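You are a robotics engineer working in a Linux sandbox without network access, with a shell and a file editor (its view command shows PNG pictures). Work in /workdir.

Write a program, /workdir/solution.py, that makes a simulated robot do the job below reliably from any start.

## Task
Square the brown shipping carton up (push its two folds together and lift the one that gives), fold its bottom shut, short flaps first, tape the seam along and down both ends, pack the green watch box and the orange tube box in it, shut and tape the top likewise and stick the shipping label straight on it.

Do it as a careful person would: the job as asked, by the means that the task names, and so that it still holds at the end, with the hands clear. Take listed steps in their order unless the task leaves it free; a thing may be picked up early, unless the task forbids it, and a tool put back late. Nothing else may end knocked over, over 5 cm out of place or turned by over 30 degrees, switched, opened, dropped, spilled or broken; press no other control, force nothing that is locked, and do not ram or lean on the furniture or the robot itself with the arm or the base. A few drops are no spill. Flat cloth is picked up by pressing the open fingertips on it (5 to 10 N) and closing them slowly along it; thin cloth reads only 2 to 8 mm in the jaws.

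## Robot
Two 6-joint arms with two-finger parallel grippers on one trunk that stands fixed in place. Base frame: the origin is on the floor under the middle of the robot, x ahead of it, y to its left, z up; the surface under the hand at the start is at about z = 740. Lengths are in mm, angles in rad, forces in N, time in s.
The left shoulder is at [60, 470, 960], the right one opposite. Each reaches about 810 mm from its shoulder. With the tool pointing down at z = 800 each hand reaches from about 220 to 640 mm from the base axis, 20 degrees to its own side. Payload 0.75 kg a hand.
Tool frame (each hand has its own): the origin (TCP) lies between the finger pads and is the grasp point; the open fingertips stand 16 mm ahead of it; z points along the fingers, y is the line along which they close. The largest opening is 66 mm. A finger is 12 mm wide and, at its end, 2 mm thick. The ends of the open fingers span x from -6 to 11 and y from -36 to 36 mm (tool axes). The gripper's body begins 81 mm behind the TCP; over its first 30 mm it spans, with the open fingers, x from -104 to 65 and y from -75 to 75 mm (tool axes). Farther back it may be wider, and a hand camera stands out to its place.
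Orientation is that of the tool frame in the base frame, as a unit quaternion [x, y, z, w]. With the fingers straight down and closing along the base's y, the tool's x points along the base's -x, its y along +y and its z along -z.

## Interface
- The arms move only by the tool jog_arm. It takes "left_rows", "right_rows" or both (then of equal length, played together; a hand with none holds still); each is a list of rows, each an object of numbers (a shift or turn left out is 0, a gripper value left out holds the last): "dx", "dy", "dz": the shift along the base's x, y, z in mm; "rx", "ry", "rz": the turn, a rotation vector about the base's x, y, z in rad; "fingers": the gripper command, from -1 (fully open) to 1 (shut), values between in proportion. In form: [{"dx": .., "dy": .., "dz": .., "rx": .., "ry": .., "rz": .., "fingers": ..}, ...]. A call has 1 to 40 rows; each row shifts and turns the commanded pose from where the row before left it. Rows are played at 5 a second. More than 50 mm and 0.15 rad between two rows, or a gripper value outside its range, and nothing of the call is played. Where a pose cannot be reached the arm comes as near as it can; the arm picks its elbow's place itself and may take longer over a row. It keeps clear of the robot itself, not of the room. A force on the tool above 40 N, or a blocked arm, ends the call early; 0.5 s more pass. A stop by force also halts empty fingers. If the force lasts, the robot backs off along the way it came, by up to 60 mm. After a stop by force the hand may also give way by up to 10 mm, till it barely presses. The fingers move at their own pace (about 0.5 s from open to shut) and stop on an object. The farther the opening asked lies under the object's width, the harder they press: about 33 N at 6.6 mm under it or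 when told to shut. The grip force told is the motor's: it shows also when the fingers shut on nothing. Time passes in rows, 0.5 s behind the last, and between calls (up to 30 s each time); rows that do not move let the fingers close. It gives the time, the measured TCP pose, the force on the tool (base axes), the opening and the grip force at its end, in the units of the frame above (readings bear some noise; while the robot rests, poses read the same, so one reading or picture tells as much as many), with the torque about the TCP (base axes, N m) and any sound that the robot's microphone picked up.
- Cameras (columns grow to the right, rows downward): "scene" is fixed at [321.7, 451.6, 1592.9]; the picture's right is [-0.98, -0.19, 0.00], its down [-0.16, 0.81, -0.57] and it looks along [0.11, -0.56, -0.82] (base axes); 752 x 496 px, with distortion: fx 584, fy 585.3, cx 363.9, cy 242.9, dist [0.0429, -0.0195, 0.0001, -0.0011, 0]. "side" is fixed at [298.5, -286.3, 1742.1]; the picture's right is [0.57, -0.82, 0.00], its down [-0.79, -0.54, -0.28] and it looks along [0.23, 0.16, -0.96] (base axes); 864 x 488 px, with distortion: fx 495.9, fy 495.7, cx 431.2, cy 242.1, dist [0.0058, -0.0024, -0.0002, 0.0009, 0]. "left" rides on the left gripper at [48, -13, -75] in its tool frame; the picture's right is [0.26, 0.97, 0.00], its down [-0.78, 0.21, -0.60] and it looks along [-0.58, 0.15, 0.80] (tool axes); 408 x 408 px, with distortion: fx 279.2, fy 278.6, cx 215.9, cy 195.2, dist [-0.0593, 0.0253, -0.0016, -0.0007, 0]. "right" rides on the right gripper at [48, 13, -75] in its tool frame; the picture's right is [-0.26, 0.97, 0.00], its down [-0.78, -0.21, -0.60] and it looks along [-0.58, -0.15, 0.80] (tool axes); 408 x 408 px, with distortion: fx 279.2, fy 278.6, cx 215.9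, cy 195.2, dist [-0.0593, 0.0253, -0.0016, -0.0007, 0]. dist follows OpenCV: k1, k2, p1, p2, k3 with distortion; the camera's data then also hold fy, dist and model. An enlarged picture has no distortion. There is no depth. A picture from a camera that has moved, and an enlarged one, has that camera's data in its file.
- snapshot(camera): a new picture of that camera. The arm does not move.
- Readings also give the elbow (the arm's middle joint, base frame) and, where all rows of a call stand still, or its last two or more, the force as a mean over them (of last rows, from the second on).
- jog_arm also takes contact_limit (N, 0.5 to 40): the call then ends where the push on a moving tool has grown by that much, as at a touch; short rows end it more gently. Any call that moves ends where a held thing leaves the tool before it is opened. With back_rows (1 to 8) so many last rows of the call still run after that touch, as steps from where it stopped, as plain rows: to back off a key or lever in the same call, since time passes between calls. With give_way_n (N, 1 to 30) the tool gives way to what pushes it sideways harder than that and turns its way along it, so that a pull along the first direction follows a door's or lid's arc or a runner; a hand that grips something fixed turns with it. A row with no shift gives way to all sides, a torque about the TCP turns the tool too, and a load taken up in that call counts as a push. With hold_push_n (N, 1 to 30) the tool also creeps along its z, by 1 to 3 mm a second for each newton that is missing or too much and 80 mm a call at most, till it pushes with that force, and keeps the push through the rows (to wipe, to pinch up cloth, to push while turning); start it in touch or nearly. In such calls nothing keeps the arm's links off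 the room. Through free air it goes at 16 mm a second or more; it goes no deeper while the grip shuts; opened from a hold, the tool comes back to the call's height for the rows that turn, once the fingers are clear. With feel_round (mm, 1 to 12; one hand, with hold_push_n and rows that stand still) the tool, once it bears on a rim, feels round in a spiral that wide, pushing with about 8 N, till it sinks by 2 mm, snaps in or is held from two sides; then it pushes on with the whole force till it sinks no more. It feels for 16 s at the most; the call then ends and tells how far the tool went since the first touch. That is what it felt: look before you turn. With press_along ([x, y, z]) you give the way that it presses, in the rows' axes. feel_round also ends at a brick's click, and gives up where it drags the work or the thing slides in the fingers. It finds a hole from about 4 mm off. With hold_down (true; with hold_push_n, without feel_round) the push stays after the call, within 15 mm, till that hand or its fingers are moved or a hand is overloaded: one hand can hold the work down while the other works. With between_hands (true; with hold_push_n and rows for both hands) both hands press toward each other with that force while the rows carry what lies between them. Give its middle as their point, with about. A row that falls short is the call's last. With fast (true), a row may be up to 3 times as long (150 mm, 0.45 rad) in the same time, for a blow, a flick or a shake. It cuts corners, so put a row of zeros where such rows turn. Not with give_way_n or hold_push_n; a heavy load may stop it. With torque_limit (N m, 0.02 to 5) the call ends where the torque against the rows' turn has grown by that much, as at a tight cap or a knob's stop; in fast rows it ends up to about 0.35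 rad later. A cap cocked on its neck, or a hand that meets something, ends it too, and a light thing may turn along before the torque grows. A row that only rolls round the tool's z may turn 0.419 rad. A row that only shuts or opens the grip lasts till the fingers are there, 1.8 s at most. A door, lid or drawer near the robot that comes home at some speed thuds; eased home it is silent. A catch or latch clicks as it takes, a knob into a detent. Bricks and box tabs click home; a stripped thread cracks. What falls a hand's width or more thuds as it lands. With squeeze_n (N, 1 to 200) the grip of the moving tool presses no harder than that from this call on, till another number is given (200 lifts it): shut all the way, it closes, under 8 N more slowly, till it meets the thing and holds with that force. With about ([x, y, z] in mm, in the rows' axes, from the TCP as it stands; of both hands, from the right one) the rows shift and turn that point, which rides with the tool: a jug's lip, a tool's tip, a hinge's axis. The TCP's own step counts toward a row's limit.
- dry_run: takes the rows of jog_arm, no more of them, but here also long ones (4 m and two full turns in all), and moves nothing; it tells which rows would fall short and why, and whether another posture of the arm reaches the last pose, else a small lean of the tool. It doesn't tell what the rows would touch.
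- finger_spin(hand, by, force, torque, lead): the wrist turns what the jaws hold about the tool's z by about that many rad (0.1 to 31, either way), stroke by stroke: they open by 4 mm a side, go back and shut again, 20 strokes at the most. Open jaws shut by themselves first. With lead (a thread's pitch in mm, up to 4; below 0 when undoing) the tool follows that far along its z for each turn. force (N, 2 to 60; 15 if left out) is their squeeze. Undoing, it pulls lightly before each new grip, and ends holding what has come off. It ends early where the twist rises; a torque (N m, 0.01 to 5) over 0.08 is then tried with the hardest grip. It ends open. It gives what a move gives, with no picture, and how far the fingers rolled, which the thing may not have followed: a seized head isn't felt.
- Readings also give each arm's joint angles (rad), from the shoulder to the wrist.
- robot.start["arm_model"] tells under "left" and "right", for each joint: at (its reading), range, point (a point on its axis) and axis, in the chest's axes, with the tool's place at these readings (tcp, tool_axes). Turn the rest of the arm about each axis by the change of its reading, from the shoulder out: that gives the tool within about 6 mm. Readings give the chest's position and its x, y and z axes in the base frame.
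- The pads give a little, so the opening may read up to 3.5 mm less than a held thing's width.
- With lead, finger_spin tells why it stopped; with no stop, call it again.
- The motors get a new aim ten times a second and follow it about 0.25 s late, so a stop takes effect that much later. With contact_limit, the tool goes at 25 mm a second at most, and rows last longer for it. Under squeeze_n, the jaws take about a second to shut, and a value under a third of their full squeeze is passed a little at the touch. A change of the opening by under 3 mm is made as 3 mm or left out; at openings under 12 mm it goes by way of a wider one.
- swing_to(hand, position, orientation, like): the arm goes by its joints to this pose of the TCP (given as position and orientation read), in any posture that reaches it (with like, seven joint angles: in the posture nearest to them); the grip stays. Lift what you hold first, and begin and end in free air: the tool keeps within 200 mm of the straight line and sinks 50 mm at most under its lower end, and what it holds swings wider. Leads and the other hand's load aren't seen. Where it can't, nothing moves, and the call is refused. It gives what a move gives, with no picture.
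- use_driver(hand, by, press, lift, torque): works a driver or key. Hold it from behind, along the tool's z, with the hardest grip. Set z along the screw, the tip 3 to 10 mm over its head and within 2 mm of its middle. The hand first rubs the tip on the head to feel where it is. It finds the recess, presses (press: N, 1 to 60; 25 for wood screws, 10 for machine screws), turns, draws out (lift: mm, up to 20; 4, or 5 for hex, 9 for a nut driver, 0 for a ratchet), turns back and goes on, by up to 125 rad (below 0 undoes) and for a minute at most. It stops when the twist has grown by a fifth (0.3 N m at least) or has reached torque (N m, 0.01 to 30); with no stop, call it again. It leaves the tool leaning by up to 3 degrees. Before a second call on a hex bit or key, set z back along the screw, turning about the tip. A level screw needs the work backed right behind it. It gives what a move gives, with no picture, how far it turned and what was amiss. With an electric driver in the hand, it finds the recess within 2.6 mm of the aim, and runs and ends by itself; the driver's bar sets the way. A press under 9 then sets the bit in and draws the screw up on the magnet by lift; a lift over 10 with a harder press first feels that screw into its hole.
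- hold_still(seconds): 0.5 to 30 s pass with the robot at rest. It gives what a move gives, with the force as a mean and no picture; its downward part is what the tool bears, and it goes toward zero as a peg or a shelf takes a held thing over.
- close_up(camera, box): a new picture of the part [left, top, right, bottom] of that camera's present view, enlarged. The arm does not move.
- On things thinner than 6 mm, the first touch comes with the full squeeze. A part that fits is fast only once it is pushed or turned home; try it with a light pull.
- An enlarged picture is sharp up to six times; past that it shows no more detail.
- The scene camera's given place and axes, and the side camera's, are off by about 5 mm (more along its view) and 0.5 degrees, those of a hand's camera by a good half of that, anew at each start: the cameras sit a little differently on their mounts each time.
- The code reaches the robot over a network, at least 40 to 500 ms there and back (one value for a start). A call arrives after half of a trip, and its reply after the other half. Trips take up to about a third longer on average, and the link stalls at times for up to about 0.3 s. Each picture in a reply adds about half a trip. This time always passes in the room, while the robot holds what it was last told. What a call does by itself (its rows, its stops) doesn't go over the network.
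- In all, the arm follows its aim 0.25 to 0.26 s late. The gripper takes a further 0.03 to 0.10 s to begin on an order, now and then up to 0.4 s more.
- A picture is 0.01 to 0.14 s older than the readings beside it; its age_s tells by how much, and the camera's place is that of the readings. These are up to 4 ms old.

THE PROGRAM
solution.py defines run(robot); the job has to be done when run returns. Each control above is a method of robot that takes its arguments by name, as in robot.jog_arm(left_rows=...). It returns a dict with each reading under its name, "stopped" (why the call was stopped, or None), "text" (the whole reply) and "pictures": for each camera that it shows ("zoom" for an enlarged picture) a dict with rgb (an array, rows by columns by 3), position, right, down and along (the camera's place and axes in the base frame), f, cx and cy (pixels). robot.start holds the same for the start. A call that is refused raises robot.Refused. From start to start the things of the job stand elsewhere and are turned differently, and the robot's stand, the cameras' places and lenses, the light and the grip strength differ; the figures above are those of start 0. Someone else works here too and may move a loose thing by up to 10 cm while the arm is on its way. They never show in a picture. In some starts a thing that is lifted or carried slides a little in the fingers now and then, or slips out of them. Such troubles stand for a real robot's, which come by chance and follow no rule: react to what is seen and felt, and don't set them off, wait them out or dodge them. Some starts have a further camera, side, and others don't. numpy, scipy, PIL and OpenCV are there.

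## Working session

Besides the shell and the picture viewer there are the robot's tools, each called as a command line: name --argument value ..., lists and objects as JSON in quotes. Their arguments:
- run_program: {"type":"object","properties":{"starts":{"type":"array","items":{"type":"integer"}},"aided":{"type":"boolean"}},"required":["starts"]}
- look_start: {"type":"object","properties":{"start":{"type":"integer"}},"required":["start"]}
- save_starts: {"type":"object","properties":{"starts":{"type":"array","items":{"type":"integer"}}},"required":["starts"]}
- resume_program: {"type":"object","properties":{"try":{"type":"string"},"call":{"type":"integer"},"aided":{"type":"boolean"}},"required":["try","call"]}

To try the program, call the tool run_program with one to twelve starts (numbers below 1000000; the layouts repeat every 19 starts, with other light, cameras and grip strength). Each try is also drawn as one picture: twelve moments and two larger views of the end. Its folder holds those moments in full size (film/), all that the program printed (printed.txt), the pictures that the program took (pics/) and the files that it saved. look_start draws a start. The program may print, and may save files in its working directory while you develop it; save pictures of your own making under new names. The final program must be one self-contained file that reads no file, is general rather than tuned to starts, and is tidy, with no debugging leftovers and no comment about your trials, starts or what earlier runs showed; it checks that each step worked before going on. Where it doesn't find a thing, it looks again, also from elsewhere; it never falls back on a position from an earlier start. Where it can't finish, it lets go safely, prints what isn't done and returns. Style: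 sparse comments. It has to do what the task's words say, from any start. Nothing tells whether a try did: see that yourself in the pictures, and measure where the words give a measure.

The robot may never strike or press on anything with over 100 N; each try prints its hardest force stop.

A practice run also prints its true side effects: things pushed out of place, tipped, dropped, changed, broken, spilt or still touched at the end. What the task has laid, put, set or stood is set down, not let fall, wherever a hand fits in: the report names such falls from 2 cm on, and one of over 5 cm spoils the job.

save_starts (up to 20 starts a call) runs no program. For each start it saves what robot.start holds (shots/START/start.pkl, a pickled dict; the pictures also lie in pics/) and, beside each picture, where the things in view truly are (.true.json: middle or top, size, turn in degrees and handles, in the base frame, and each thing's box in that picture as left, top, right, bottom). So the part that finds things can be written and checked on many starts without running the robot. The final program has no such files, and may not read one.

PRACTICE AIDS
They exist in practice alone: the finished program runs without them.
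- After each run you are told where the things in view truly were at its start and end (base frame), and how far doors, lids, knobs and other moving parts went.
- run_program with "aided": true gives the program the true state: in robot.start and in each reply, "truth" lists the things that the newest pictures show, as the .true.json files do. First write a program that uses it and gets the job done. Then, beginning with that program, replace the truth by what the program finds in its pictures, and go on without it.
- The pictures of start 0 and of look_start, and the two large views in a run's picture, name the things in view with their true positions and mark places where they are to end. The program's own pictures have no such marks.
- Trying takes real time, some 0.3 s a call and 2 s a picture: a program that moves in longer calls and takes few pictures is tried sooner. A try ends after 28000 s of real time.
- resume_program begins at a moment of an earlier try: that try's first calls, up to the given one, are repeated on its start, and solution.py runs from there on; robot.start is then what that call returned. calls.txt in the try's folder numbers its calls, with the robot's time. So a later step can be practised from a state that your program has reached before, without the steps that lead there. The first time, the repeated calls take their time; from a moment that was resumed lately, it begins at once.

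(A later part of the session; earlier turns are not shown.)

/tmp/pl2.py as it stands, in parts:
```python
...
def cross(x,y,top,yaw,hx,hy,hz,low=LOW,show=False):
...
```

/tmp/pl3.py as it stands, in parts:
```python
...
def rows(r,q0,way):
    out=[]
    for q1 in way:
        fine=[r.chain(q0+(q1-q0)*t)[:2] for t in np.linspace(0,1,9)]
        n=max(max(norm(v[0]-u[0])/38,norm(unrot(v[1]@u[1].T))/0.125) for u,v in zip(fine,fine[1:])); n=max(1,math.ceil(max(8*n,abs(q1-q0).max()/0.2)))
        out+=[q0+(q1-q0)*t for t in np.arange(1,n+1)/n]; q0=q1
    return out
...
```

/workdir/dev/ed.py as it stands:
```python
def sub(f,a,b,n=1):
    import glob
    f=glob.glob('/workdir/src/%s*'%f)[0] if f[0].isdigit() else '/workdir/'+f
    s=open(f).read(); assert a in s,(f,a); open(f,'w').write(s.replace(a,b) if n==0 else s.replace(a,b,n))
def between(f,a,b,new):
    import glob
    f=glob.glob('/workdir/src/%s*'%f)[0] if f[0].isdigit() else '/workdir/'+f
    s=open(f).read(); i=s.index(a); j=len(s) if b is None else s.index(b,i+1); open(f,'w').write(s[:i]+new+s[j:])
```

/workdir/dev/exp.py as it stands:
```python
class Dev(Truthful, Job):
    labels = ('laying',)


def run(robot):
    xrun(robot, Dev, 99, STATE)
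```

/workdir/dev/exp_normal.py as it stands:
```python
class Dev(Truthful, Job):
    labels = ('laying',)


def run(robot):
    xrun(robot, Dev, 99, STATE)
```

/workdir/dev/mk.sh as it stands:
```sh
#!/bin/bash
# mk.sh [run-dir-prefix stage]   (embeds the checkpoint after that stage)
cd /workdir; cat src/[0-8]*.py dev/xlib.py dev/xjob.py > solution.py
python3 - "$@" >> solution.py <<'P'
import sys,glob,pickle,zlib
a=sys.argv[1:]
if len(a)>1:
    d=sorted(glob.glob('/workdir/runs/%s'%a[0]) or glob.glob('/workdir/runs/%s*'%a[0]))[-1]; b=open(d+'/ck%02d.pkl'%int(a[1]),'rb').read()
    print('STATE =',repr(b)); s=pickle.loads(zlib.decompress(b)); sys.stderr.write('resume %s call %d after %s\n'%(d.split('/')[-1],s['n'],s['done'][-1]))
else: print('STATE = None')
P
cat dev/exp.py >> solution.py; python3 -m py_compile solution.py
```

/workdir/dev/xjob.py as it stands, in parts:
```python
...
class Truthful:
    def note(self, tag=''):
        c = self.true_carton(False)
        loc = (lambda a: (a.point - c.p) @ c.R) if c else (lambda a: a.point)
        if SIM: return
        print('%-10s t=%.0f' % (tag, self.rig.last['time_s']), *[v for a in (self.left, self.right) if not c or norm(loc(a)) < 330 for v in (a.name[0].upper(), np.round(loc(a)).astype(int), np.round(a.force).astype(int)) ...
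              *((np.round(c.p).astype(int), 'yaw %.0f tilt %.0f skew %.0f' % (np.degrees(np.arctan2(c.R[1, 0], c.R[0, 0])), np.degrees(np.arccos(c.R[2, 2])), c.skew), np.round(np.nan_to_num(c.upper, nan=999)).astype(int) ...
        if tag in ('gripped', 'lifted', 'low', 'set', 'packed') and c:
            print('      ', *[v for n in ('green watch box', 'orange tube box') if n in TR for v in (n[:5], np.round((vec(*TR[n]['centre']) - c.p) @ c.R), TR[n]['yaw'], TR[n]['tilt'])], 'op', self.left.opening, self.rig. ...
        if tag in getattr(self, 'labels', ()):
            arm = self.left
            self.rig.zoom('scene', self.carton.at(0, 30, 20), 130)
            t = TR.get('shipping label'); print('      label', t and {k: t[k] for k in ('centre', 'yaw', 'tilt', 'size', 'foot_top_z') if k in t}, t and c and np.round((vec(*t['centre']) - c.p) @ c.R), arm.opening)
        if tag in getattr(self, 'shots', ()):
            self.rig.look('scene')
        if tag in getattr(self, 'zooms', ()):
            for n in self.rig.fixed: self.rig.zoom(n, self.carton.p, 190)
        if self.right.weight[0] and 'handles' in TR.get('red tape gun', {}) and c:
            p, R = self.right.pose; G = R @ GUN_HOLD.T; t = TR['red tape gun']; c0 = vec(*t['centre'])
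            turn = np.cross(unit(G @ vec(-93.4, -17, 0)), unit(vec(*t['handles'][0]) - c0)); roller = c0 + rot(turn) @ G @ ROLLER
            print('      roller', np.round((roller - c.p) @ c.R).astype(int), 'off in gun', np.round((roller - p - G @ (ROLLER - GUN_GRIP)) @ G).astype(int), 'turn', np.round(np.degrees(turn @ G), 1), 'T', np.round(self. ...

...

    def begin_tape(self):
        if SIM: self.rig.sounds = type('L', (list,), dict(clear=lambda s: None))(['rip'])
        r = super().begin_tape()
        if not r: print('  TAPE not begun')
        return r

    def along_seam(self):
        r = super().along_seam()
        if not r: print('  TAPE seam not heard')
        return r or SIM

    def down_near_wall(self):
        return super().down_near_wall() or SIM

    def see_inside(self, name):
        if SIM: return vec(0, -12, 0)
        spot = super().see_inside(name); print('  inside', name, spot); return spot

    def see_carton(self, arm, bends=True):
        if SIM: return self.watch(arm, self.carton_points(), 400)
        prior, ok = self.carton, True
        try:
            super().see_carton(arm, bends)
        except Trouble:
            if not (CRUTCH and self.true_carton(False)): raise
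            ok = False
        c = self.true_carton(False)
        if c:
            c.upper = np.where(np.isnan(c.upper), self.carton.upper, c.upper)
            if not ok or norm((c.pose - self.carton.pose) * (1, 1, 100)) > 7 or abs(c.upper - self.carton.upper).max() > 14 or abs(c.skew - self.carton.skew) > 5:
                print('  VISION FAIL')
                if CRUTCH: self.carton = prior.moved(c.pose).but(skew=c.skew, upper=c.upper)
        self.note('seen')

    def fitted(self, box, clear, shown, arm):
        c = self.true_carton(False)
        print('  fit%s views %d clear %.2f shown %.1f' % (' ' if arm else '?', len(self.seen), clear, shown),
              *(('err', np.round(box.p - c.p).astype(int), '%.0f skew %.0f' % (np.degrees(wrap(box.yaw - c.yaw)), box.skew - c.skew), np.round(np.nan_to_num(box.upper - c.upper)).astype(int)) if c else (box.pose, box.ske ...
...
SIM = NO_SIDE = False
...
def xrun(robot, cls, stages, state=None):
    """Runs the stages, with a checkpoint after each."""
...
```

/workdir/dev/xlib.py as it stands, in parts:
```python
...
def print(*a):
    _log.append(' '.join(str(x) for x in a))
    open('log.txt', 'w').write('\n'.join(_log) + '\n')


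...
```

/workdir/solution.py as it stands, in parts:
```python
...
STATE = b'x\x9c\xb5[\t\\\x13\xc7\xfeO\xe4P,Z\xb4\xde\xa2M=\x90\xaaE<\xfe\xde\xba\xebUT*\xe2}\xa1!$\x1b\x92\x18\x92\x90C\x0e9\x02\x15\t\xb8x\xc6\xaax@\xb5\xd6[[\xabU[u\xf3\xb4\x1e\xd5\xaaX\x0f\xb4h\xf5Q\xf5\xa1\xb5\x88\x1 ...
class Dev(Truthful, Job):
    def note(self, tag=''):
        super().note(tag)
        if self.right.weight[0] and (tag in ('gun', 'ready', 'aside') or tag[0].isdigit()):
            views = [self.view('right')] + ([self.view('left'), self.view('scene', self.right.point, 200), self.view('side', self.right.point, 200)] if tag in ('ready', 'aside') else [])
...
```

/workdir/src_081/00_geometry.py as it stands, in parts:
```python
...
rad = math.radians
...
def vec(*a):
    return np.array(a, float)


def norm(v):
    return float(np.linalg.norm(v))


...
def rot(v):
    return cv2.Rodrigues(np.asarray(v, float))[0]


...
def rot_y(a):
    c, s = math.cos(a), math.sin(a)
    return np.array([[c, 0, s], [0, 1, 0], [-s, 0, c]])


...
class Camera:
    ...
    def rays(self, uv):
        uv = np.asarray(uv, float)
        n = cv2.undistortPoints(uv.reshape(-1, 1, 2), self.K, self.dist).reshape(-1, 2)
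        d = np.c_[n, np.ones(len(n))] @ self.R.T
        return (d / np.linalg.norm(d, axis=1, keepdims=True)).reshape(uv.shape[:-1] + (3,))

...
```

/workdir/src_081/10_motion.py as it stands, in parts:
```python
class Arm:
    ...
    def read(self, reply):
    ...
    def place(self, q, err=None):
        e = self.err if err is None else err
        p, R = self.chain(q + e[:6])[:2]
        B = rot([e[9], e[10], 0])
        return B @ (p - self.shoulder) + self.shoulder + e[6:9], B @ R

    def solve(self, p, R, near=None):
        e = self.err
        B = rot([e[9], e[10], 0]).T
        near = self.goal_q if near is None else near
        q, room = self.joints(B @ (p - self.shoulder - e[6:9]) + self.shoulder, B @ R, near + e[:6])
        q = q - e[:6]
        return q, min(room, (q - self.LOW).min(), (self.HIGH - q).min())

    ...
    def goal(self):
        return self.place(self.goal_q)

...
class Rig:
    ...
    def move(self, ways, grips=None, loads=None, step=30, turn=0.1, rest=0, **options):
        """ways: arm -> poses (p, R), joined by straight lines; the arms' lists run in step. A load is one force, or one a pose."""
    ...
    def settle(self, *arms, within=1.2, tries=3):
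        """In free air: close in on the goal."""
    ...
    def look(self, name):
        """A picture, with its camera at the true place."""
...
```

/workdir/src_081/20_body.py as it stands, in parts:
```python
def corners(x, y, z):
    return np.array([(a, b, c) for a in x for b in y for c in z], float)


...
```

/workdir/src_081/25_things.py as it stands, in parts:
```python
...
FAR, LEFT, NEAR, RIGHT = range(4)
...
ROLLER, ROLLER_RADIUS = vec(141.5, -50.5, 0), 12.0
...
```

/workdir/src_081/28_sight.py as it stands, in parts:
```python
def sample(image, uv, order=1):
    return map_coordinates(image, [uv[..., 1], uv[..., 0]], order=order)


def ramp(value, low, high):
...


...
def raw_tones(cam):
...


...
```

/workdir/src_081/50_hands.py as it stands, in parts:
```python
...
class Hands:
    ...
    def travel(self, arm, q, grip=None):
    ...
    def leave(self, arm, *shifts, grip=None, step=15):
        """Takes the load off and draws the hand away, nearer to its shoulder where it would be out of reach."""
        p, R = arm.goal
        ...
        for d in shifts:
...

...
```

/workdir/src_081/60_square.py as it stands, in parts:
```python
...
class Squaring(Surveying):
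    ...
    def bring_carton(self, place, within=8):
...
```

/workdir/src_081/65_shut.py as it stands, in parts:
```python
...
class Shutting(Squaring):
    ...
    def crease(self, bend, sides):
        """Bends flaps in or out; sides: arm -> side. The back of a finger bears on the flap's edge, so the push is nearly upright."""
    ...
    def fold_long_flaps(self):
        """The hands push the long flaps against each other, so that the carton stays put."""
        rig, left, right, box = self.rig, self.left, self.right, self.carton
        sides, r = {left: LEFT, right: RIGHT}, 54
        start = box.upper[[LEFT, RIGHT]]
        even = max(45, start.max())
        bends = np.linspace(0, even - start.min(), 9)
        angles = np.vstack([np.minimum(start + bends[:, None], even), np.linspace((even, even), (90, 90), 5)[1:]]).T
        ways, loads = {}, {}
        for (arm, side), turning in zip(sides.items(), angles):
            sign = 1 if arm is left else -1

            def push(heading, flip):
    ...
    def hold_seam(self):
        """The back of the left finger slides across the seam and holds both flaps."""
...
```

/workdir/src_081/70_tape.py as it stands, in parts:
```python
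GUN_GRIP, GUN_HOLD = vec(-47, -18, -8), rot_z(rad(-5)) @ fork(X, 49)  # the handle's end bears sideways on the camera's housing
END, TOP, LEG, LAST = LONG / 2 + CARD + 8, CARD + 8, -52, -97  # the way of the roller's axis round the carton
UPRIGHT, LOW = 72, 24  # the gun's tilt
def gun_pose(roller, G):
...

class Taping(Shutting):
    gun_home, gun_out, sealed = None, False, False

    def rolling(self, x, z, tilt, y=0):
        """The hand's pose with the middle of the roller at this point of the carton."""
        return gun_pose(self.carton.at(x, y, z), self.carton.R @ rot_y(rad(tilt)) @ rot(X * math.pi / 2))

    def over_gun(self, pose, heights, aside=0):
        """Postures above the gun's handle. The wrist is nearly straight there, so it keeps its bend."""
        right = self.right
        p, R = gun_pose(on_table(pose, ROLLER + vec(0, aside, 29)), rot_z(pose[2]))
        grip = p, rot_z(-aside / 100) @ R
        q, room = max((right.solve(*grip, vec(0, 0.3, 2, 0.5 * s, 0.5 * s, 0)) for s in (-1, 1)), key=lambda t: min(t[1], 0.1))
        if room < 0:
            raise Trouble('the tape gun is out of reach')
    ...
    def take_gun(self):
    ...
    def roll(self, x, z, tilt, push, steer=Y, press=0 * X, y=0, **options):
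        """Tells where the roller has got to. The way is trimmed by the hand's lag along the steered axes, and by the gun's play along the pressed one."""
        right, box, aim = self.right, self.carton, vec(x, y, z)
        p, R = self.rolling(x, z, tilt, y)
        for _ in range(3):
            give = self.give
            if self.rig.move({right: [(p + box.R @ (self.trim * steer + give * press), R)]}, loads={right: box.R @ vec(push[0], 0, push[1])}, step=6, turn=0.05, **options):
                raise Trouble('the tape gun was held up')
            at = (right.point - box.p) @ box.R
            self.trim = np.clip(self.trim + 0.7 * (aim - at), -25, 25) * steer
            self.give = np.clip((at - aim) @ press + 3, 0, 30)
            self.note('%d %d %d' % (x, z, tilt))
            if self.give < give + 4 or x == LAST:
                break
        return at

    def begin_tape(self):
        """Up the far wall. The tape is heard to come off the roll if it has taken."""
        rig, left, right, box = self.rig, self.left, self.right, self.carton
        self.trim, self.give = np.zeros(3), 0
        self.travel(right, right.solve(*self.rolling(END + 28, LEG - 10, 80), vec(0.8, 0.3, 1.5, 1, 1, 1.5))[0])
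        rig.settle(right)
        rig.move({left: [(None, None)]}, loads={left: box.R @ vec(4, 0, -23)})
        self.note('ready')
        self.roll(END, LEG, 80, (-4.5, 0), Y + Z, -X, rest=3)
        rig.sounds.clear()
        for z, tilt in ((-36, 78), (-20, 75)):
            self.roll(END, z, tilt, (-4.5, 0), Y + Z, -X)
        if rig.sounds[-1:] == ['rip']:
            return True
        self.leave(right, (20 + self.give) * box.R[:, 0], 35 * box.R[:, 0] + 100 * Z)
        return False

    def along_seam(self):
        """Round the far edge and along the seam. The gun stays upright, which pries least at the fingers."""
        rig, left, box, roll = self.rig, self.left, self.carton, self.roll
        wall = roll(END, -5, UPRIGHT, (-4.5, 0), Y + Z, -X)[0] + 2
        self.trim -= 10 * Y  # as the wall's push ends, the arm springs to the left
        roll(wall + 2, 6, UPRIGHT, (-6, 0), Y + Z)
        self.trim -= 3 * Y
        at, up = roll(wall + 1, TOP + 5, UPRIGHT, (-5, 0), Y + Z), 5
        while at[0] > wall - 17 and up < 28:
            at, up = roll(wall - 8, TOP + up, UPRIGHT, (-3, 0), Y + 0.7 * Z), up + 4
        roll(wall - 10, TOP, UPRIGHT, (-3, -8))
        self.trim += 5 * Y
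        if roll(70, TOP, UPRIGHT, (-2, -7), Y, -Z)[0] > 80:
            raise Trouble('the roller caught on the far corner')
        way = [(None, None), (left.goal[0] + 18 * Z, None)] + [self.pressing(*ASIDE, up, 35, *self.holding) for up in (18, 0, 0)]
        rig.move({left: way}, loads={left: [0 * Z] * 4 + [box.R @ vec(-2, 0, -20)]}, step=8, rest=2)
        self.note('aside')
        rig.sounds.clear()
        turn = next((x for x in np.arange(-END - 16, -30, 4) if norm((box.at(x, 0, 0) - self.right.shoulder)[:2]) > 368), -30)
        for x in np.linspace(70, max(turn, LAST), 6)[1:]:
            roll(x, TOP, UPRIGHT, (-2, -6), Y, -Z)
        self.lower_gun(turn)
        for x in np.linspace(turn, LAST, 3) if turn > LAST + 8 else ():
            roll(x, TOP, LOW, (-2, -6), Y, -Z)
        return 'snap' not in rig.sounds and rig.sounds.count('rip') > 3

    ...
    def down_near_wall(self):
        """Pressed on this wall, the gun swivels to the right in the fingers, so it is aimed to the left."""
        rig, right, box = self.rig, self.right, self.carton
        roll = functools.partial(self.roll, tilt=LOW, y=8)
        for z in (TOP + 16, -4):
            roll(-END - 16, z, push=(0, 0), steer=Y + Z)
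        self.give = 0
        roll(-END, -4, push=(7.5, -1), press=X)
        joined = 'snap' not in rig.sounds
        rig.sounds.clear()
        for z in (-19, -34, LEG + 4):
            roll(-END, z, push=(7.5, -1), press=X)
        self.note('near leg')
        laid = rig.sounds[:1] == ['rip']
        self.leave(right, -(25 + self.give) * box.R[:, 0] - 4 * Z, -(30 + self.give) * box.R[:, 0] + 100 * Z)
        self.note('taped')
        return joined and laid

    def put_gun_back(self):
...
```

View /workdir/v/a.png

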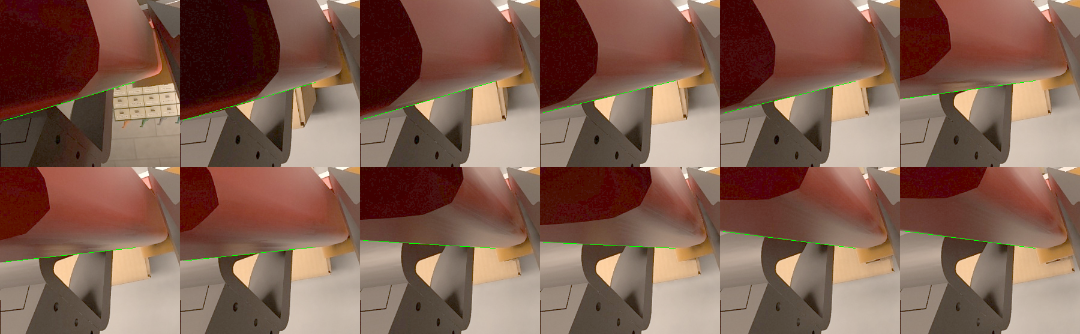

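```bash
cd /workdir; cat > dev/near3.py <<'P'
import sys,glob,re
for d in sorted(glob.glob('/workdir/runs/%s*'%sys.argv[1])):
    L=open(d+'/log.txt').read().split('\n'); rows=[]; cur=None; rip=''
    for i,l in enumerate(L):
        if l.startswith('after'): cur=[]; rows.append(cur); rip=''
        if 'heard' in l: rip+=''.join(w[0] for w in re.findall('rip|snap',l))
        if cur is not None and l.startswith('      roller'):
            tag=L[i-1][:11].split(' t=')[0].strip()
            n=[float(v) for v in re.findall(r'-?\d+\.?\d*',l)]
            if tag.startswith('near'): cur=None; continue
            cur.append('%s%s:%d(%d)'%(rip,tag.split()[1] if tag[0]=='-' else tag[0],n[1],-n[5])); rip=''
    for r in rows[-3:]: print(d[-2:],' '.join(r))
P
python3 dev/near3.py 082
```

```text
76 a:-44(-41) 27:-38(-41) -4:-35(-42) -4:-48(-43) -4:-57(-60) -4:-68(-74) -19:-70(-78) -34:-71(-78) -48:-71(-77)
76 a:-12(-10) 27:-6(-9) -4:-1(-9) r-4:-14(-16) -4:-9(-17) -19:-10(-17) r-34:-12(-18) -48:-10(-17)
76 a:-9(-8) 27:-1(-8) -4:2(-8) r-4:-10(-16) -19:-5(-15) r-34:-7(-16) sr-48:-8(-16)
77 a:-8(-8) 27:-1(-8) -4:0(-9) r-4:-8(-15) -19:-9(-16) r-34:-8(-14) -48:-9(-16)
77 a:-11(-11) 27:0(-11) -4:-3(-11) r-4:-6(-16) -19:-5(-16) r-34:-7(-17) sr-48:-7(-19)
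78 a:-13(-8) 27:-6(-7) -4:-4(-8) r-4:-13(-15) -19:-10(-14) r-34:-11(-14) -48:-11(-14)
78 a:-6(-5) 27:-1(-7) -4:2(-5) r-4:-8(-13) -4:-7(-14) r-19:-5(-14) r-34:-7(-13) sr-48:-9(-14)
79 a:-1(4) 27:6(4) -4:11(5) r-4:3(0) r-19:5(0) r-34:7(0) -48:5(-1)
79 a:-1(1) 27:5(-1) -4:8(1) r-4:-2(-7) r-19:2(-8) r-34:-1(-9) sr-48:-3(-8)
80 a:5(6) r11:9(4) r11:5(6) r11:4(5) 27:4(2) -4:5(1) r-4:2(-3) r-19:1(-4) r-34:-1(-8) -48:0(-5)
81 a:2(6) 27:9(6) -4:12(5) r-4:9(3) r-19:8(3) r-34:6(0) -48:3(-1)
81 a:-1(1) 27:4(-1) -4:6(-1) r-4:2(-3) r-19:6(-3) r-34:2(-5) sr-48:2(-5)
82 a:-2(1) 27:5(1) -4:9(1) r-4:4(1) r-19:9(2) r-34:10(1) -48:7(0)
82 a:-4(-4) 27:3(-4) -4:5(-5) r-4:-13(-21) -19:-12(-20) r-34:-12(-19) sr-48:-12(-20)
83 a:-12(-7) 27:-5(-7) -4:-1(-6) r-4:-8(-9) r-19:-3(-7) r-34:-5(-9) -48:-5(-9)
83 a:-2(-1) 27:6(-1) -4:7(-1) r-4:2(-4) r-19:4(-5) r-34:4(-3) sr-48:2(-6)
84 a:-4(-5) 27:5(-4) -4:4(-5) r-4:-2(-9) r-19:-1(-11) r-34:-4(-12) -48:-3(-12)
84 a:-7(-6) 27:0(-5) -4:3(-6) r-4:-2(-13) -19:-3(-12) rsr-34:-3(-11) -48:-2(-13)
85 a:3(10) 27:12(9) -4:10(7) r-4:8(7) -4:10(6) r-19:12(6) r-34:7(6) -48:10(6)
85 a:4(6) 27:13(8) -4:17(7) r-4:11(5) -4:16(8) -19:14(5) -34:14(5) -48:14(6)
85 a:-5(1) 27:4(1) -4:6(2) r-4:-2(-4) r-19:-1(-6) r-34:-2(-7) sr-48:-2(-7)
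```

```bash
cd /workdir; python3 - <<'P'
exec(open('dev/ed.py').read())
sub('70','''class Taping(Shutting):
    gun_home, gun_out, sealed = None, False, False

    def rolling(self, x, z, tilt, y=0):
        """The hand's pose with the middle of the roller at this point of the carton."""
        return gun_pose(self.carton.at(x, y, z), self.carton.R @ rot_y(rad(tilt)) @ rot(X * math.pi / 2))
''','''def handle_outline(cam):
    """Two pixels on the lower outline of the gun's handle, which lies right before the hand's camera, or None."""
    tones = cv2.GaussianBlur(raw_tones(cam), (0, 0), 1.2)
    step, red = np.linalg.norm((np.roll(tones, 2, 0) - np.roll(tones, -2, 0)) * (1, 2, 1), axis=2), ramp(tones[..., 1], 0, -0.15)
    score = step / (step + 0.12) + 0.3 * (np.roll(red, 14, 0) - np.roll(red, -14, 0))
    tried = np.linspace(corners((5,), range(100, 404), range(215, 315))[:, :2], corners((225,), range(100, 404), range(215, 315))[:, ::2], 45, axis=1)
    worth = sample(score, tried, 0).mean(1)
    return tried[worth.argmax(), [0, -1]] if worth.max() > 0.7 else None


class Taping(Shutting):
    gun_home, gun_out, sealed, swivel, camber = None, False, False, 0.0, 0.0

    def rolling(self, x, z, tilt, y=0):
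        """The hand's pose with the middle of the roller at this point of the carton."""
        return gun_pose(self.carton.at(x, y, z), self.carton.R @ rot(X * self.camber) @ rot_y(rad(tilt)) @ rot(X * math.pi / 2))

    def gauge(self):
        """The gun swivels in the fingers. This finds how far that has taken the roller to the left."""
        cam = self.rig.look('right')
        ends = handle_outline(cam)
        if ends is not None:
            p, R = self.right.place(cam.q)
            G = R @ GUN_HOLD.T
            normal, eye = np.cross(*cam.rays(ends)) @ G, (cam.pos - p) @ G + GUN_GRIP
            self.swivel = np.clip(normal @ (vec(ROLLER[0], -36, 22.3) - eye) / normal[2], -25, 25)
''')
sub('70','''        right, box, aim = self.right, self.carton, vec(x, y, z)
        p, R = self.rolling(x, z, tilt, y)
        for _ in range(3):
            give = self.give
''','''        right, box = self.right, self.carton
        for _ in range(3):
            give, aim = self.give, vec(x, y - self.swivel, z)
            p, R = self.rolling(x, z, tilt, aim[1])
''')
sub('70','''            self.note('%d %d %d' % (x, z, tilt))
''','''            self.gauge()
            self.note('%d %d %d' % (x, z, tilt))
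''')
between('70','    def begin_tape(self):','        way = [(None, None), (left.goal[0] + 18 * Z','''    def begin_tape(self):
        """Up the far wall and round its edge. The tape is heard to come off the roll where it takes, and to snap where it is lost."""
        rig, left, right, box, roll = self.rig, self.left, self.right, self.carton, self.roll
        self.trim, self.give, self.swivel = np.zeros(3), 0, 0.0
        self.travel(right, right.solve(*self.rolling(END + 28, LEG - 10, 80), vec(0.8, 0.3, 1.5, 1, 1, 1.5))[0])
        rig.settle(right)
        rig.move({left: [(None, None)]}, loads={left: box.R @ vec(4, 0, -23)})
        self.gauge()
        self.note('ready')
        roll(END, LEG, 80, (-4.5, 0), Y + Z, -X, rest=3)
        rig.sounds.clear()
        for z, tilt in ((-36, 78), (-20, 75)):
            roll(END, z, tilt, (-4.5, 0), Y + Z, -X)
        if rig.sounds[-1:] != ['rip']:
            self.leave(right, (20 + self.give) * box.R[:, 0], 35 * box.R[:, 0] + 100 * Z)
            return False
        rig.sounds.clear()
        wall = roll(END, -5, UPRIGHT, (-4.5, 0), Y + Z, -X)[0] + 2
        self.trim -= 10 * Y  # as the wall's push ends, the arm springs to the left
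        roll(wall + 2, 6, UPRIGHT, (-6, 0), Y + Z)
        self.trim -= 3 * Y
        at, up = roll(wall + 1, TOP + 5, UPRIGHT, (-5, 0), Y + Z), 5
        while at[0] > wall - 17 and up < 28:
            at, up = roll(wall - 8, TOP + up, UPRIGHT, (-3, 0), Y + 0.7 * Z), up + 4
        unbroken = 'snap' not in rig.sounds
        rig.sounds.clear()
        roll(wall - 10, TOP, UPRIGHT, (-3, -8))
        self.trim += 5 * Y
        if roll(70, TOP, UPRIGHT, (-2, -7), Y, -Z)[0] < 80 and unbroken and set(rig.sounds) == {'rip'}:
            return True
        self.leave(right, (25 + self.give) * Z + 15 * box.R[:, 0], 100 * Z + 30 * box.R[:, 0])
        return False

    def along_seam(self):
        """The gun stays upright for as long as the arm allows, since that pries least at the fingers."""
        rig, left, box, roll = self.rig, self.left, self.carton, self.roll
''')
sub('70','''        roll = functools.partial(self.roll, tilt=LOW, y=8)
        for z in (TOP + 16, -4):
            roll(-END - 16, z, push=(0, 0), steer=Y + Z)
        self.give = 0
        roll(-END, -4, push=(7.5, -1), press=X)
''','''        roll = functools.partial(self.roll, tilt=LOW)
        for z in (TOP + 16, -4):
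            roll(-END - 16, z, push=(0, 0), steer=Y + Z, y=6)
        self.give = 0
        roll(-END, -4, push=(7.5, -1), press=X, y=6)
''')
sub('70',"""        self.trim, self.give = np.zeros(3), 0
        self.note('after')""","""        self.trim, self.give = np.zeros(3), 0
        self.gauge()
        self.note('after')""")
sub('dev/xjob.py',"'T', np.round(self.rig.last['right_torque'], 1))","'T', np.round(self.rig.last['right_torque'], 1), 'gauge %.1f' % self.swivel)")
sub('dev/xjob.py',"    def begin_tape(self):\n        if SIM: self.rig.sounds","    def gauge(self):\n        if not SIM: super().gauge()\n\n    def begin_tape(self):\n        if SIM: self.rig.sounds")
P
cat > dev/exp_var.py <<'P'
class Dev(Truthful, Job):
    def gauge(self):
        super().gauge()
        if self.follow: self.camber = rad(self.bias) - self.follow * self.swivel / 188

    def tape_shut(self):
        if self.carton.lower[LEFT] < 45 and self.carton.upper[LEFT] < 12:
            self.bring_carton(self.place, 25); self.crease(55, {self.right: LEFT}); self.see_carton(self.right)
        self.fold_long_flaps(); self.hold_seam()
        for self.follow, self.bias in VARIANTS:
            print('VARIANT', self.follow, self.bias); self.camber = rad(self.bias)
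            self.take_gun()
            if self.begin_tape():
                self.roll(50, TOP, UPRIGHT, (-2, -6), Y, -Z); self.note('aside')
                self.leave(self.right, (25 + self.give) * Z + 15 * X, 100 * Z + 30 * X)
            self.put_gun_back()
        raise SystemExit


VARIANTS = (0, 0), (1, 0), (0, 4), (0, -3), (1, 3)


def run(robot):
    try:
        xrun(robot, Dev, 99, STATE)
    except SystemExit:
        pass
P
cp dev/exp_var.py dev/exp.py; dev/mk.sh 082_start76 3; cp dev/exp_normal.py dev/exp.py
cat > dev/corner3.py <<'P'
import sys,glob,re
for d in sorted(glob.glob('/workdir/runs/%s*'%sys.argv[1])):
    L=open(d+'/log.txt').read().split('\n'); rows=[]; cur=None; rip=''
    for i,l in enumerate(L):
        if l.startswith('ready'): cur=[]; rows.append(cur); rip=''
        if 'heard' in l: rip+=''.join(w[0] for w in re.findall('rip|snap',l))
        if cur is not None and l.startswith('      roller'):
            tag=L[i-1][:11].split(' t=')[0].strip()
            n=[float(v) for v in re.findall(r'-?\d+\.?\d*',l)]
            if tag.startswith(('taped','gun','trouble')): cur=None; continue
            if tag.startswith(('near','aside')): cur.append('|'); continue
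            t=tag.split(); t=t[0][0] if not t[0][-1].isdigit() else t[1] if t[1]!='11' else 'x'+t[0]
            cur.append('%s%s:%d(%d,%d)'%(rip,t,n[1],-n[5],round(n[-1]))); rip=''
    for r in rows[:int(sys.argv[2]) if len(sys.argv)>2 else 99]: print(d[-2:],' '.join(r))
P
```

```text
resume 082_start76 call 234 after fold the near short flap of the bottom
```

resume_program --try "082_start76" --call 234 --aided true

```text
start 76: the program ran to its end; ended at 906 s after 341 calls; force stops 0; side effects: post carton back bottom is still touched; post carton front bottom is still touched; picture: runs/084_start76/film.png
truly, at the start (base frame, mm): brown shipping carton middle [430.0, -148.0, 742.0], turned -90.0 degrees; green watch box middle [455.0, 100.0, 770.0], turned -77.0 degrees; brown shipping carton inside top [383.0, -148.0, 818.0], turned -90.0 degrees; orange tube box middle [483.0, 223.0, 768.0], turned 162.0 degrees; shipping label middle [604.0, 140.0, 815.0], turned -90.0 degrees; brown shipping carton front bottom flap middle [339.0, -148.0, 742.0], turned to 0.0 degrees (shut 90.0, open 0.0); brown shipping carton left bottom flap middle [343.0, -118.0, 748.0], turned to 0.0 degrees (shut 90.0, open 0.0); brown shipping carton left wall middle [430.0, -118.0, 748.0], turned to 2.0 degrees (shut 90.0, open 0.0); brown shipping carton back bottom flap middle [340.0, -298.0, 751.0], turned to 0.0 degrees (shut 90.0, open 0.0); brown shipping carton back wall middle [431.0, -298.0, 751.0], turned to 178.0 degrees (shut 90.0, open 0.0); brown shipping carton right bottom flap middle [344.0, -328.0, 744.0], turned to -0.0 degrees (shut 90.0, open 0.0); brown shipping carton right wall middle [431.0, -328.0, 744.0], turned to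 2.0 degrees (shut 90.0, open 0.0); order board middle [420.0, 170.0, 744.0], turned -90.0 degrees; brown shipping carton left top flap middle [517.0, -117.0, 748.0], turned to 0.0 degrees (shut 90.0, open 0.0); brown shipping carton front top flap middle [522.0, -147.0, 742.0], turned to 0.0 degrees (shut 90.0, open 0.0); brown shipping carton back top flap middle [523.0, -297.0, 751.0], turned to 0.0 degrees (shut 90.0, open 0.0)
truly, at the end (base frame, mm): brown shipping carton middle [392.0, -22.0, 869.0], turned -178.0 degrees; green watch box middle [455.0, 100.0, 770.0], turned -77.0 degrees; brown shipping carton inside top [395.0, -99.0, 916.0], turned -178.0 degrees; orange tube box middle [483.0, 223.0, 768.0], turned 162.0 degrees; shipping label middle [604.0, 140.0, 815.0], turned -90.0 degrees; brown shipping carton back bottom flap middle [394.0, -137.0, 922.0], turned to 90.8 degrees (shut 90.0, open 0.0); brown shipping carton front bottom flap middle [393.0, -60.0, 923.0], turned to 88.2 degrees (shut 90.0, open 0.0); brown shipping carton right bottom flap middle [324.0, -102.0, 912.0], turned to 100.0 degrees (shut 90.0, open 0.0); brown shipping carton left bottom flap middle [462.0, -95.0, 914.0], turned to 96.1 degrees (shut 90.0, open 0.0); brown shipping carton back wall middle [395.0, -176.0, 869.0], turned to 91.1 degrees (shut 90.0, open 0.0); brown shipping carton right wall middle [287.0, -103.0, 869.0], turned to 88.9 degrees (shut 90.0, open 0.0); brown shipping carton left wall middle [500.0, -94.0, 869.0], turned to 88.9 degrees (shut 90.0, open 0.0); red tape gun middle [496.0, -513.0, 769.0], turned 10.0 degrees; brown shipping carton front top flap middle [392.0, -23.0, 778.0], turned to 1.4 degrees (shut 90.0, open 0.0); brown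 shipping carton back top flap middle [395.0, -175.0, 778.0], turned to 0.1 degrees (shut 90.0, open 0.0); brown shipping carton right top flap middle [287.0, -103.0, 782.0], turned to 0.0 degrees (shut 90.0, open 0.0)
truly, parts that move: brown shipping carton front bottom flap turns from 90 (shut) to 0 (open) degrees: 0 at the start, -1.4 to 88.3 on the way, 88.2 at the end; brown shipping carton left bottom flap turns from 90 (shut) to 0 (open) degrees: 0 at the start, 0 to 96.1 on the way, 96.1 at the end; brown shipping carton left wall turns from 90 (shut) to 0 (open) degrees: 2 at the start, 2 to 88.9 on the way, 88.9 at the end; brown shipping carton back bottom flap turns from 90 (shut) to 0 (open) degrees: 0 at the start, -40.1 to 90.8 on the way, 90.8 at the end; brown shipping carton back wall turns from 90 (shut) to 0 (open) degrees: 178 at the start, 91.1 to 178 on the way, 91.1 at the end; brown shipping carton right bottom flap turns from 90 (shut) to 0 (open) degrees: -0 at the start, -0 to 100.2 on the way, 100 at the end; brown shipping carton right wall turns from 90 (shut) to 0 (open) degrees: 2 at the start, 2 to 88.9 on the way, 88.9 at the end; brown shipping carton left top flap turns from 90 (shut) to 0 (open) degrees: 0 at the start, 0 to 0 on the way, 0 at the end
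```

```bash
cd /workdir; python3 dev/corner3.py 084; dev/lg "" "^== |TROUBLE|GAVE|VISION|TAPE|force on|thud"
```

```text
76 r:-1(2,5) -52:-2(5,5) -52:-4(5,5) -36:-6(5,6) r-20:-6(4,6) r-5:-6(3,4) 6:-8(0,2) 16:-12(-6,-4) x101:-11(-9,-8) x70:-13(-19,-14)
76 r:-4(0,0) -52:-1(3,1) -52:-5(1,1) r-36:-6(-1,2) r-20:-7(0,2) r-5:-8(-2,2) 6:-8(-2,-1) 16:-13(-11,-8) x102:-12(-16,-12) x70:-12(-22,-18)
76 r:-1(1,4) -52:-2(4,4) -52:-4(4,5) r-36:-7(3,4) -20:-8(-2,1) -5:-7(-2,-1) 6:-8(-6,-2) 16:-12(-10,-5) 16:-10(-10,-9) x99:-10(-18,-14) x70:-9(-23,-18)
76 r:-5(-1,2) -52:-2(4,3) -52:-6(2,3) -36:-5(4,2) r-20:-3(1,2) r-5:-4(2,2) 6:-7(0,2) 16:-10(-6,-4) x101:-9(-9,-9) x70:-19(-26,-22)
76 r:-2(2,9) -52:-4(9,9) r-36:-6(8,10) r-20:-5(9,10) r-5:-6(6,9) 6:-5(8,8) 16:-14(-2,3) x104:-14(-5,-1) x70:-12(-10,-7)
#### 084_start76
== 4 fold the long flaps of the bottom and tape them t=409 calls 234 cpu 0
  TAPE not begun
  TAPE not begun
  TAPE not begun
  TAPE not begun
  TAPE not begun
```

```bash
cd /workdir; python3 - <<'P'
exec(open('dev/ed.py').read())
sub('70','''        rig, left, right, box, roll = self.rig, self.left, self.right, self.carton, self.roll
        self.trim, self.give, self.swivel''','''        rig, left, right, box = self.rig, self.left, self.right, self.carton
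        roll = functools.partial(self.roll, y=5)  # the left flap stands a little proud, and the roller must get onto it
        self.trim, self.give, self.swivel''')
sub('70',"self.rolling(END + 28, LEG - 10, 80)","self.rolling(END + 28, LEG - 10, 80, 2)")
sub('70',"vec(ROLLER[0], -36, 22.3)","vec(ROLLER[0], -30, 20.6)")
P
sed -i 's/^VARIANTS = .*/VARIANTS = (0, 0), (0, 0), (1, 0), (0, 0)/' dev/exp_var.py; cp dev/exp_var.py dev/exp.py; dev/mk.sh 082_start76 3; cp dev/exp_normal.py dev/exp.py
```

```text
resume 082_start76 call 234 after fold the near short flap of the bottom
```

resume_program --try "082_start76" --call 234 --aided true

```text
start 76: the program ran to its end; ended at 827 s after 291 calls; force stops 0; side effects: post carton back bottom is still touched; picture: runs/085_start76/film.png
truly, at the start (base frame, mm): brown shipping carton middle [430.0, -148.0, 742.0], turned -90.0 degrees; green watch box middle [455.0, 100.0, 770.0], turned -77.0 degrees; brown shipping carton inside top [383.0, -148.0, 818.0], turned -90.0 degrees; orange tube box middle [483.0, 223.0, 768.0], turned 162.0 degrees; shipping label middle [604.0, 140.0, 815.0], turned -90.0 degrees; brown shipping carton front bottom flap middle [339.0, -148.0, 742.0], turned to 0.0 degrees (shut 90.0, open 0.0); brown shipping carton left bottom flap middle [343.0, -118.0, 748.0], turned to 0.0 degrees (shut 90.0, open 0.0); brown shipping carton left wall middle [430.0, -118.0, 748.0], turned to 2.0 degrees (shut 90.0, open 0.0); brown shipping carton back bottom flap middle [340.0, -298.0, 751.0], turned to 0.0 degrees (shut 90.0, open 0.0); brown shipping carton back wall middle [431.0, -298.0, 751.0], turned to 178.0 degrees (shut 90.0, open 0.0); brown shipping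 carton right bottom flap middle [344.0, -328.0, 744.0], turned to -0.0 degrees (shut 90.0, open 0.0); brown shipping carton right wall middle [431.0, -328.0, 744.0], turned to 2.0 degrees (shut 90.0, open 0.0); order board middle [420.0, 170.0, 744.0], turned -90.0 degrees; brown shipping carton left top flap middle [517.0, -117.0, 748.0], turned to 0.0 degrees (shut 90.0, open 0.0); brown shipping carton front top flap middle [522.0, -147.0, 742.0], turned to 0.0 degrees (shut 90.0, open 0.0); brown shipping carton back top flap middle [523.0, -297.0, 751.0], turned to 0.0 degrees (shut 90.0, open 0.0)
truly, at the end (base frame, mm): brown shipping carton middle [394.0, -20.0, 869.0], turned -178.0 degrees; green watch box middle [455.0, 100.0, 770.0], turned -77.0 degrees; brown shipping carton inside top [397.0, -97.0, 916.0], turned -178.0 degrees; orange tube box middle [483.0, 223.0, 768.0], turned 162.0 degrees; shipping label middle [604.0, 140.0, 815.0], turned -90.0 degrees; brown shipping carton back bottom flap middle [394.0, -136.0, 922.0], turned to 90.4 degrees (shut 90.0, open 0.0); brown shipping carton front bottom flap middle [395.0, -59.0, 922.0], turned to 89.9 degrees (shut 90.0, open 0.0); brown shipping carton right bottom flap middle [326.0, -101.0, 917.0], turned to 92.4 degrees (shut 90.0, open 0.0); brown shipping carton left bottom flap middle [463.0, -94.0, 917.0], turned to 91.3 degrees (shut 90.0, open 0.0); brown shipping carton back wall middle [396.0, -174.0, 869.0], turned to 91.7 degrees (shut 90.0, open 0.0); brown shipping carton right wall middle [288.0, -102.0, 869.0], turned to 88.3 degrees (shut 90.0, open 0.0); brown shipping carton left wall middle [501.0, -93.0, 869.0], turned to 88.3 degrees (shut 90.0, open 0.0); red tape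 gun middle [497.0, -508.0, 769.0], turned 11.0 degrees; brown shipping carton back top flap middle [396.0, -174.0, 778.0], turned to 0.2 degrees (shut 90.0, open 0.0); brown shipping carton front top flap middle [394.0, -21.0, 778.0], turned to 1.2 degrees (shut 90.0, open 0.0); brown shipping carton right top flap middle [288.0, -101.0, 782.0], turned to 0.1 degrees (shut 90.0, open 0.0)
truly, parts that move: brown shipping carton front bottom flap turns from 90 (shut) to 0 (open) degrees: 0 at the start, -1.4 to 90.4 on the way, 89.9 at the end; brown shipping carton left bottom flap turns from 90 (shut) to 0 (open) degrees: 0 at the start, 0 to 91.3 on the way, 91.3 at the end; brown shipping carton left wall turns from 90 (shut) to 0 (open) degrees: 2 at the start, 2 to 88.3 on the way, 88.3 at the end; brown shipping carton back bottom flap turns from 90 (shut) to 0 (open) degrees: 0 at the start, -40.1 to 90.4 on the way, 90.4 at the end; brown shipping carton back wall turns from 90 (shut) to 0 (open) degrees: 178 at the start, 91.7 to 178 on the way, 91.7 at the end; brown shipping carton right bottom flap turns from 90 (shut) to 0 (open) degrees: -0 at the start, -0 to 94.4 on the way, 92.4 at the end; brown shipping carton right wall turns from 90 (shut) to 0 (open) degrees: 2 at the start, 2 to 88.3 on the way, 88.3 at the end; brown shipping carton left top flap turns from 90 (shut) to 0 (open) degrees: 0 at the start, 0 to 0 on the way, 0 at the end
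```

```bash
cd /workdir; python3 dev/corner3.py 085; dev/lg "" "^== |TROUBLE|GAVE|VISION|TAPE|force on|thud"
```

```text
76 r:1(3,2) -52:2(1,3) -52:0(2,2) r-36:0(2,2) r-20:1(1,0) r-5:1(1,2) 6:-2(1,2) r16:-1(1,2) 16:4(1,2) x102:5(2,2) rx70:2(1,0) rx50:0(2,0) |
76 r:1(3,6) -52:0(6,7) -52:-2(4,6) -36:-3(4,6) r-20:2(4,4) r-5:-1(2,3) r6:-2(0,2) 16:-5(-4,-2) rx99:-2(-2,-2) rx70:2(-3,-2) rx50:-4(-4,-2) |
76 r:3(3,5) -52:3(6,7) -36:-1(5,6) r-20:-1(5,6) r-5:2(6,5) 6:-1(5,4) 16:3(7,5) 16:4(8,5) rx104:5(9,4) rx70:7(8,4) rx50:1(7,4) |
76 r:2(3,8) -52:-1(7,9) r-36:-2(7,10) -20:0(6,8) r-5:-2(5,8) r6:-4(5,7) 16:6(11,7) x104:4(11,7) rx70:1(7,7) rx50:-2(7,8) |
#### 085_start76
== 4 fold the long flaps of the bottom and tape them t=409 calls 234 cpu 0
```

```bash
cd /workdir; python3 - <<'P'
exec(open('dev/ed.py').read())
sub('70',"sealed, swivel, camber = None, False, False, 0.0, 0.0","sealed, swivel = None, False, False, 0.0")
sub('70',"self.carton.R @ rot(X * self.camber) @ rot_y","self.carton.R @ rot_y")
P
dev/lg 082_start80 "" > /tmp/l80; grep -n -E "calib|gauge|edge" /tmp/l80 | cut -c1-250; grep -n -A3 "^gripped" /tmp/l80 | cut -c1-200; grep -E "match (green|board|label|gun)" /tmp/l80 | head -8; dev/lg 075_start61 "match orange|gauge"|head; ls runs/082_start80 | grep orange | tr '\n' ' '
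```

```text
6:  calib ['s', 's', 'l', 'l', 'l', 'l', 'l', 'l', 'r', 'r', 'r', 'r', 'r', 'r'] [0.3, 0.3, 0.3, 0.4, 0.3, 0.5, 0.3, 0.3, 0.4, 0.3, 0.3, 0.3, 0.3, 0.3]
7:  gauge [-1.58 -0.66] -0.4
17:  edge 242.0
261:gripped    t=756 R [ 35 256 -58] [0 0 1] op 0.0 55.0 [ 368 -261  848] yaw -0 tilt 0 skew -0 [  1 -32   0 -36] [90 90 90 90]
262-       green [ 35. 254. -78.] -123.39859949440904 0 orang [-106.  368.  -84.] 9.60140050559096 20 op 0.0 25.6
263-lifted     t=758 R [ 33 254   9] [ 0  1 -5] op 0.0 55.0 [ 368 -261  848] yaw -0 tilt 0 skew -0 [  1 -32   0 -36] [90 90 90 90]
264-       green [ 33. 252. -11.] -123.39859949440904 0 orang [-106.  368.  -84.] 9.60140050559096 20 op 0.0 25.9
--
299:gripped    t=854 op 65.9 40.6 [ 368 -261  848] yaw 0 tilt 0 skew -0 [  1 -32   0 -36] [90 90 90 90]
300-       green [  1.  21. -80.] -104.39859949440904 0 orang [-105.  371.  -84.] 9.60140050559096 16 op 65.9 0.0
301-TROUBLE the orange box is not in the hand
302-trouble    t=854 op 65.9 40.6 [ 368 -261  848] yaw 0 tilt 0 skew -0 [  1 -32   0 -36] [90 90 90 90]
  match gun     [ 385 -651]   12 views 3 clear 0.65 shown 2.8 like 0.99 err [3 1] 0
  match label   [515 -25]  -16 views 3 clear 0.68 shown 2.2 like 0.92 err [-2  1] 1
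  match green   [401  -7]  237 views 3 clear 0.56 shown 2.8 like 0.94 err [-1  0] 1
  match board   [334  25]   11 views 3 clear 0.60 shown 1.7 like 0.87 err [-3 -1] -1
  match gun     [ 386 -651]   12 views 4 clear 0.62 shown 3.0 like 1.00 err [3 1] 0
  match gun     [ 385 -651]   12 views 4 clear 0.64 shown 1.8 like 1.00 err [3 1] 0
  match green   [400  -8] -123 views 2 clear 0.60 shown 1.6 like 0.97 err [-2 -1] 0
  match green   [400  -8] -123 views 2 clear 0.59 shown 1.3 like 0.83 err [-2 -1] 0
#### 075_start61
  gauge [-1.78  2.23] -0.33
  match orange  [260 119]    9 views 2 clear 0.44 shown 1.7 like 0.40 err [-2  9] -0
d007_orange.pkl d008_orange.pkl d009_orange.pkl d010_orange.pkl d055_orange.pkl d056_orange.pkl d057_orange.pkl d058_orange.pkl d059_orange.pkl d060_orange.pkl d061_orange.pkl d062_orange.pkl d064_orange.pkl d065_orange.pkl d066_orange.pkl d067_orange.pkl d068_orange.pkl d069_orange.pkl d070_orange.pkl d071_orange.pkl d072_orange.pkl d074_orange.pkl d075_orange.pkl d076_orange.pkl d077_orange.pkl d078_orange.pkl d079_orange.pkl d080_orange.pkl d081_orange.pkl d083_orange.pkl d084_orange.pkl d085_orange.pkl d086_orange.pkl d087_orange.pkl d088_orange.pkl d089_orange.pkl d090_orange.pkl d092_orange.pkl d093_orange.pkl d094_orange.pkl d095_orange.pkl d096_orange.pkl d097_orange.pkl d098_orange.pkl d099_orange.pkl d101_orange.pkl d102_orange.pkl d103_orange.pkl d104_orange.pkl d105_orange.pkl d106_orange.pkl d107_orange.pkl d108_orange.pkl d110_orange.pkl d111_orange.pkl d112_orange.pkl d113_orange.pkl d114_orange.pkl d115_orange.pkl d116_orange.pkl d117_orange.pkl d119_orange.pkl d120_orange.pkl d121_orange.pkl d122_orange.pkl d123_orange.pkl d124_orange.pkl d125_orange.pkl d126_orange.pkl 
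```

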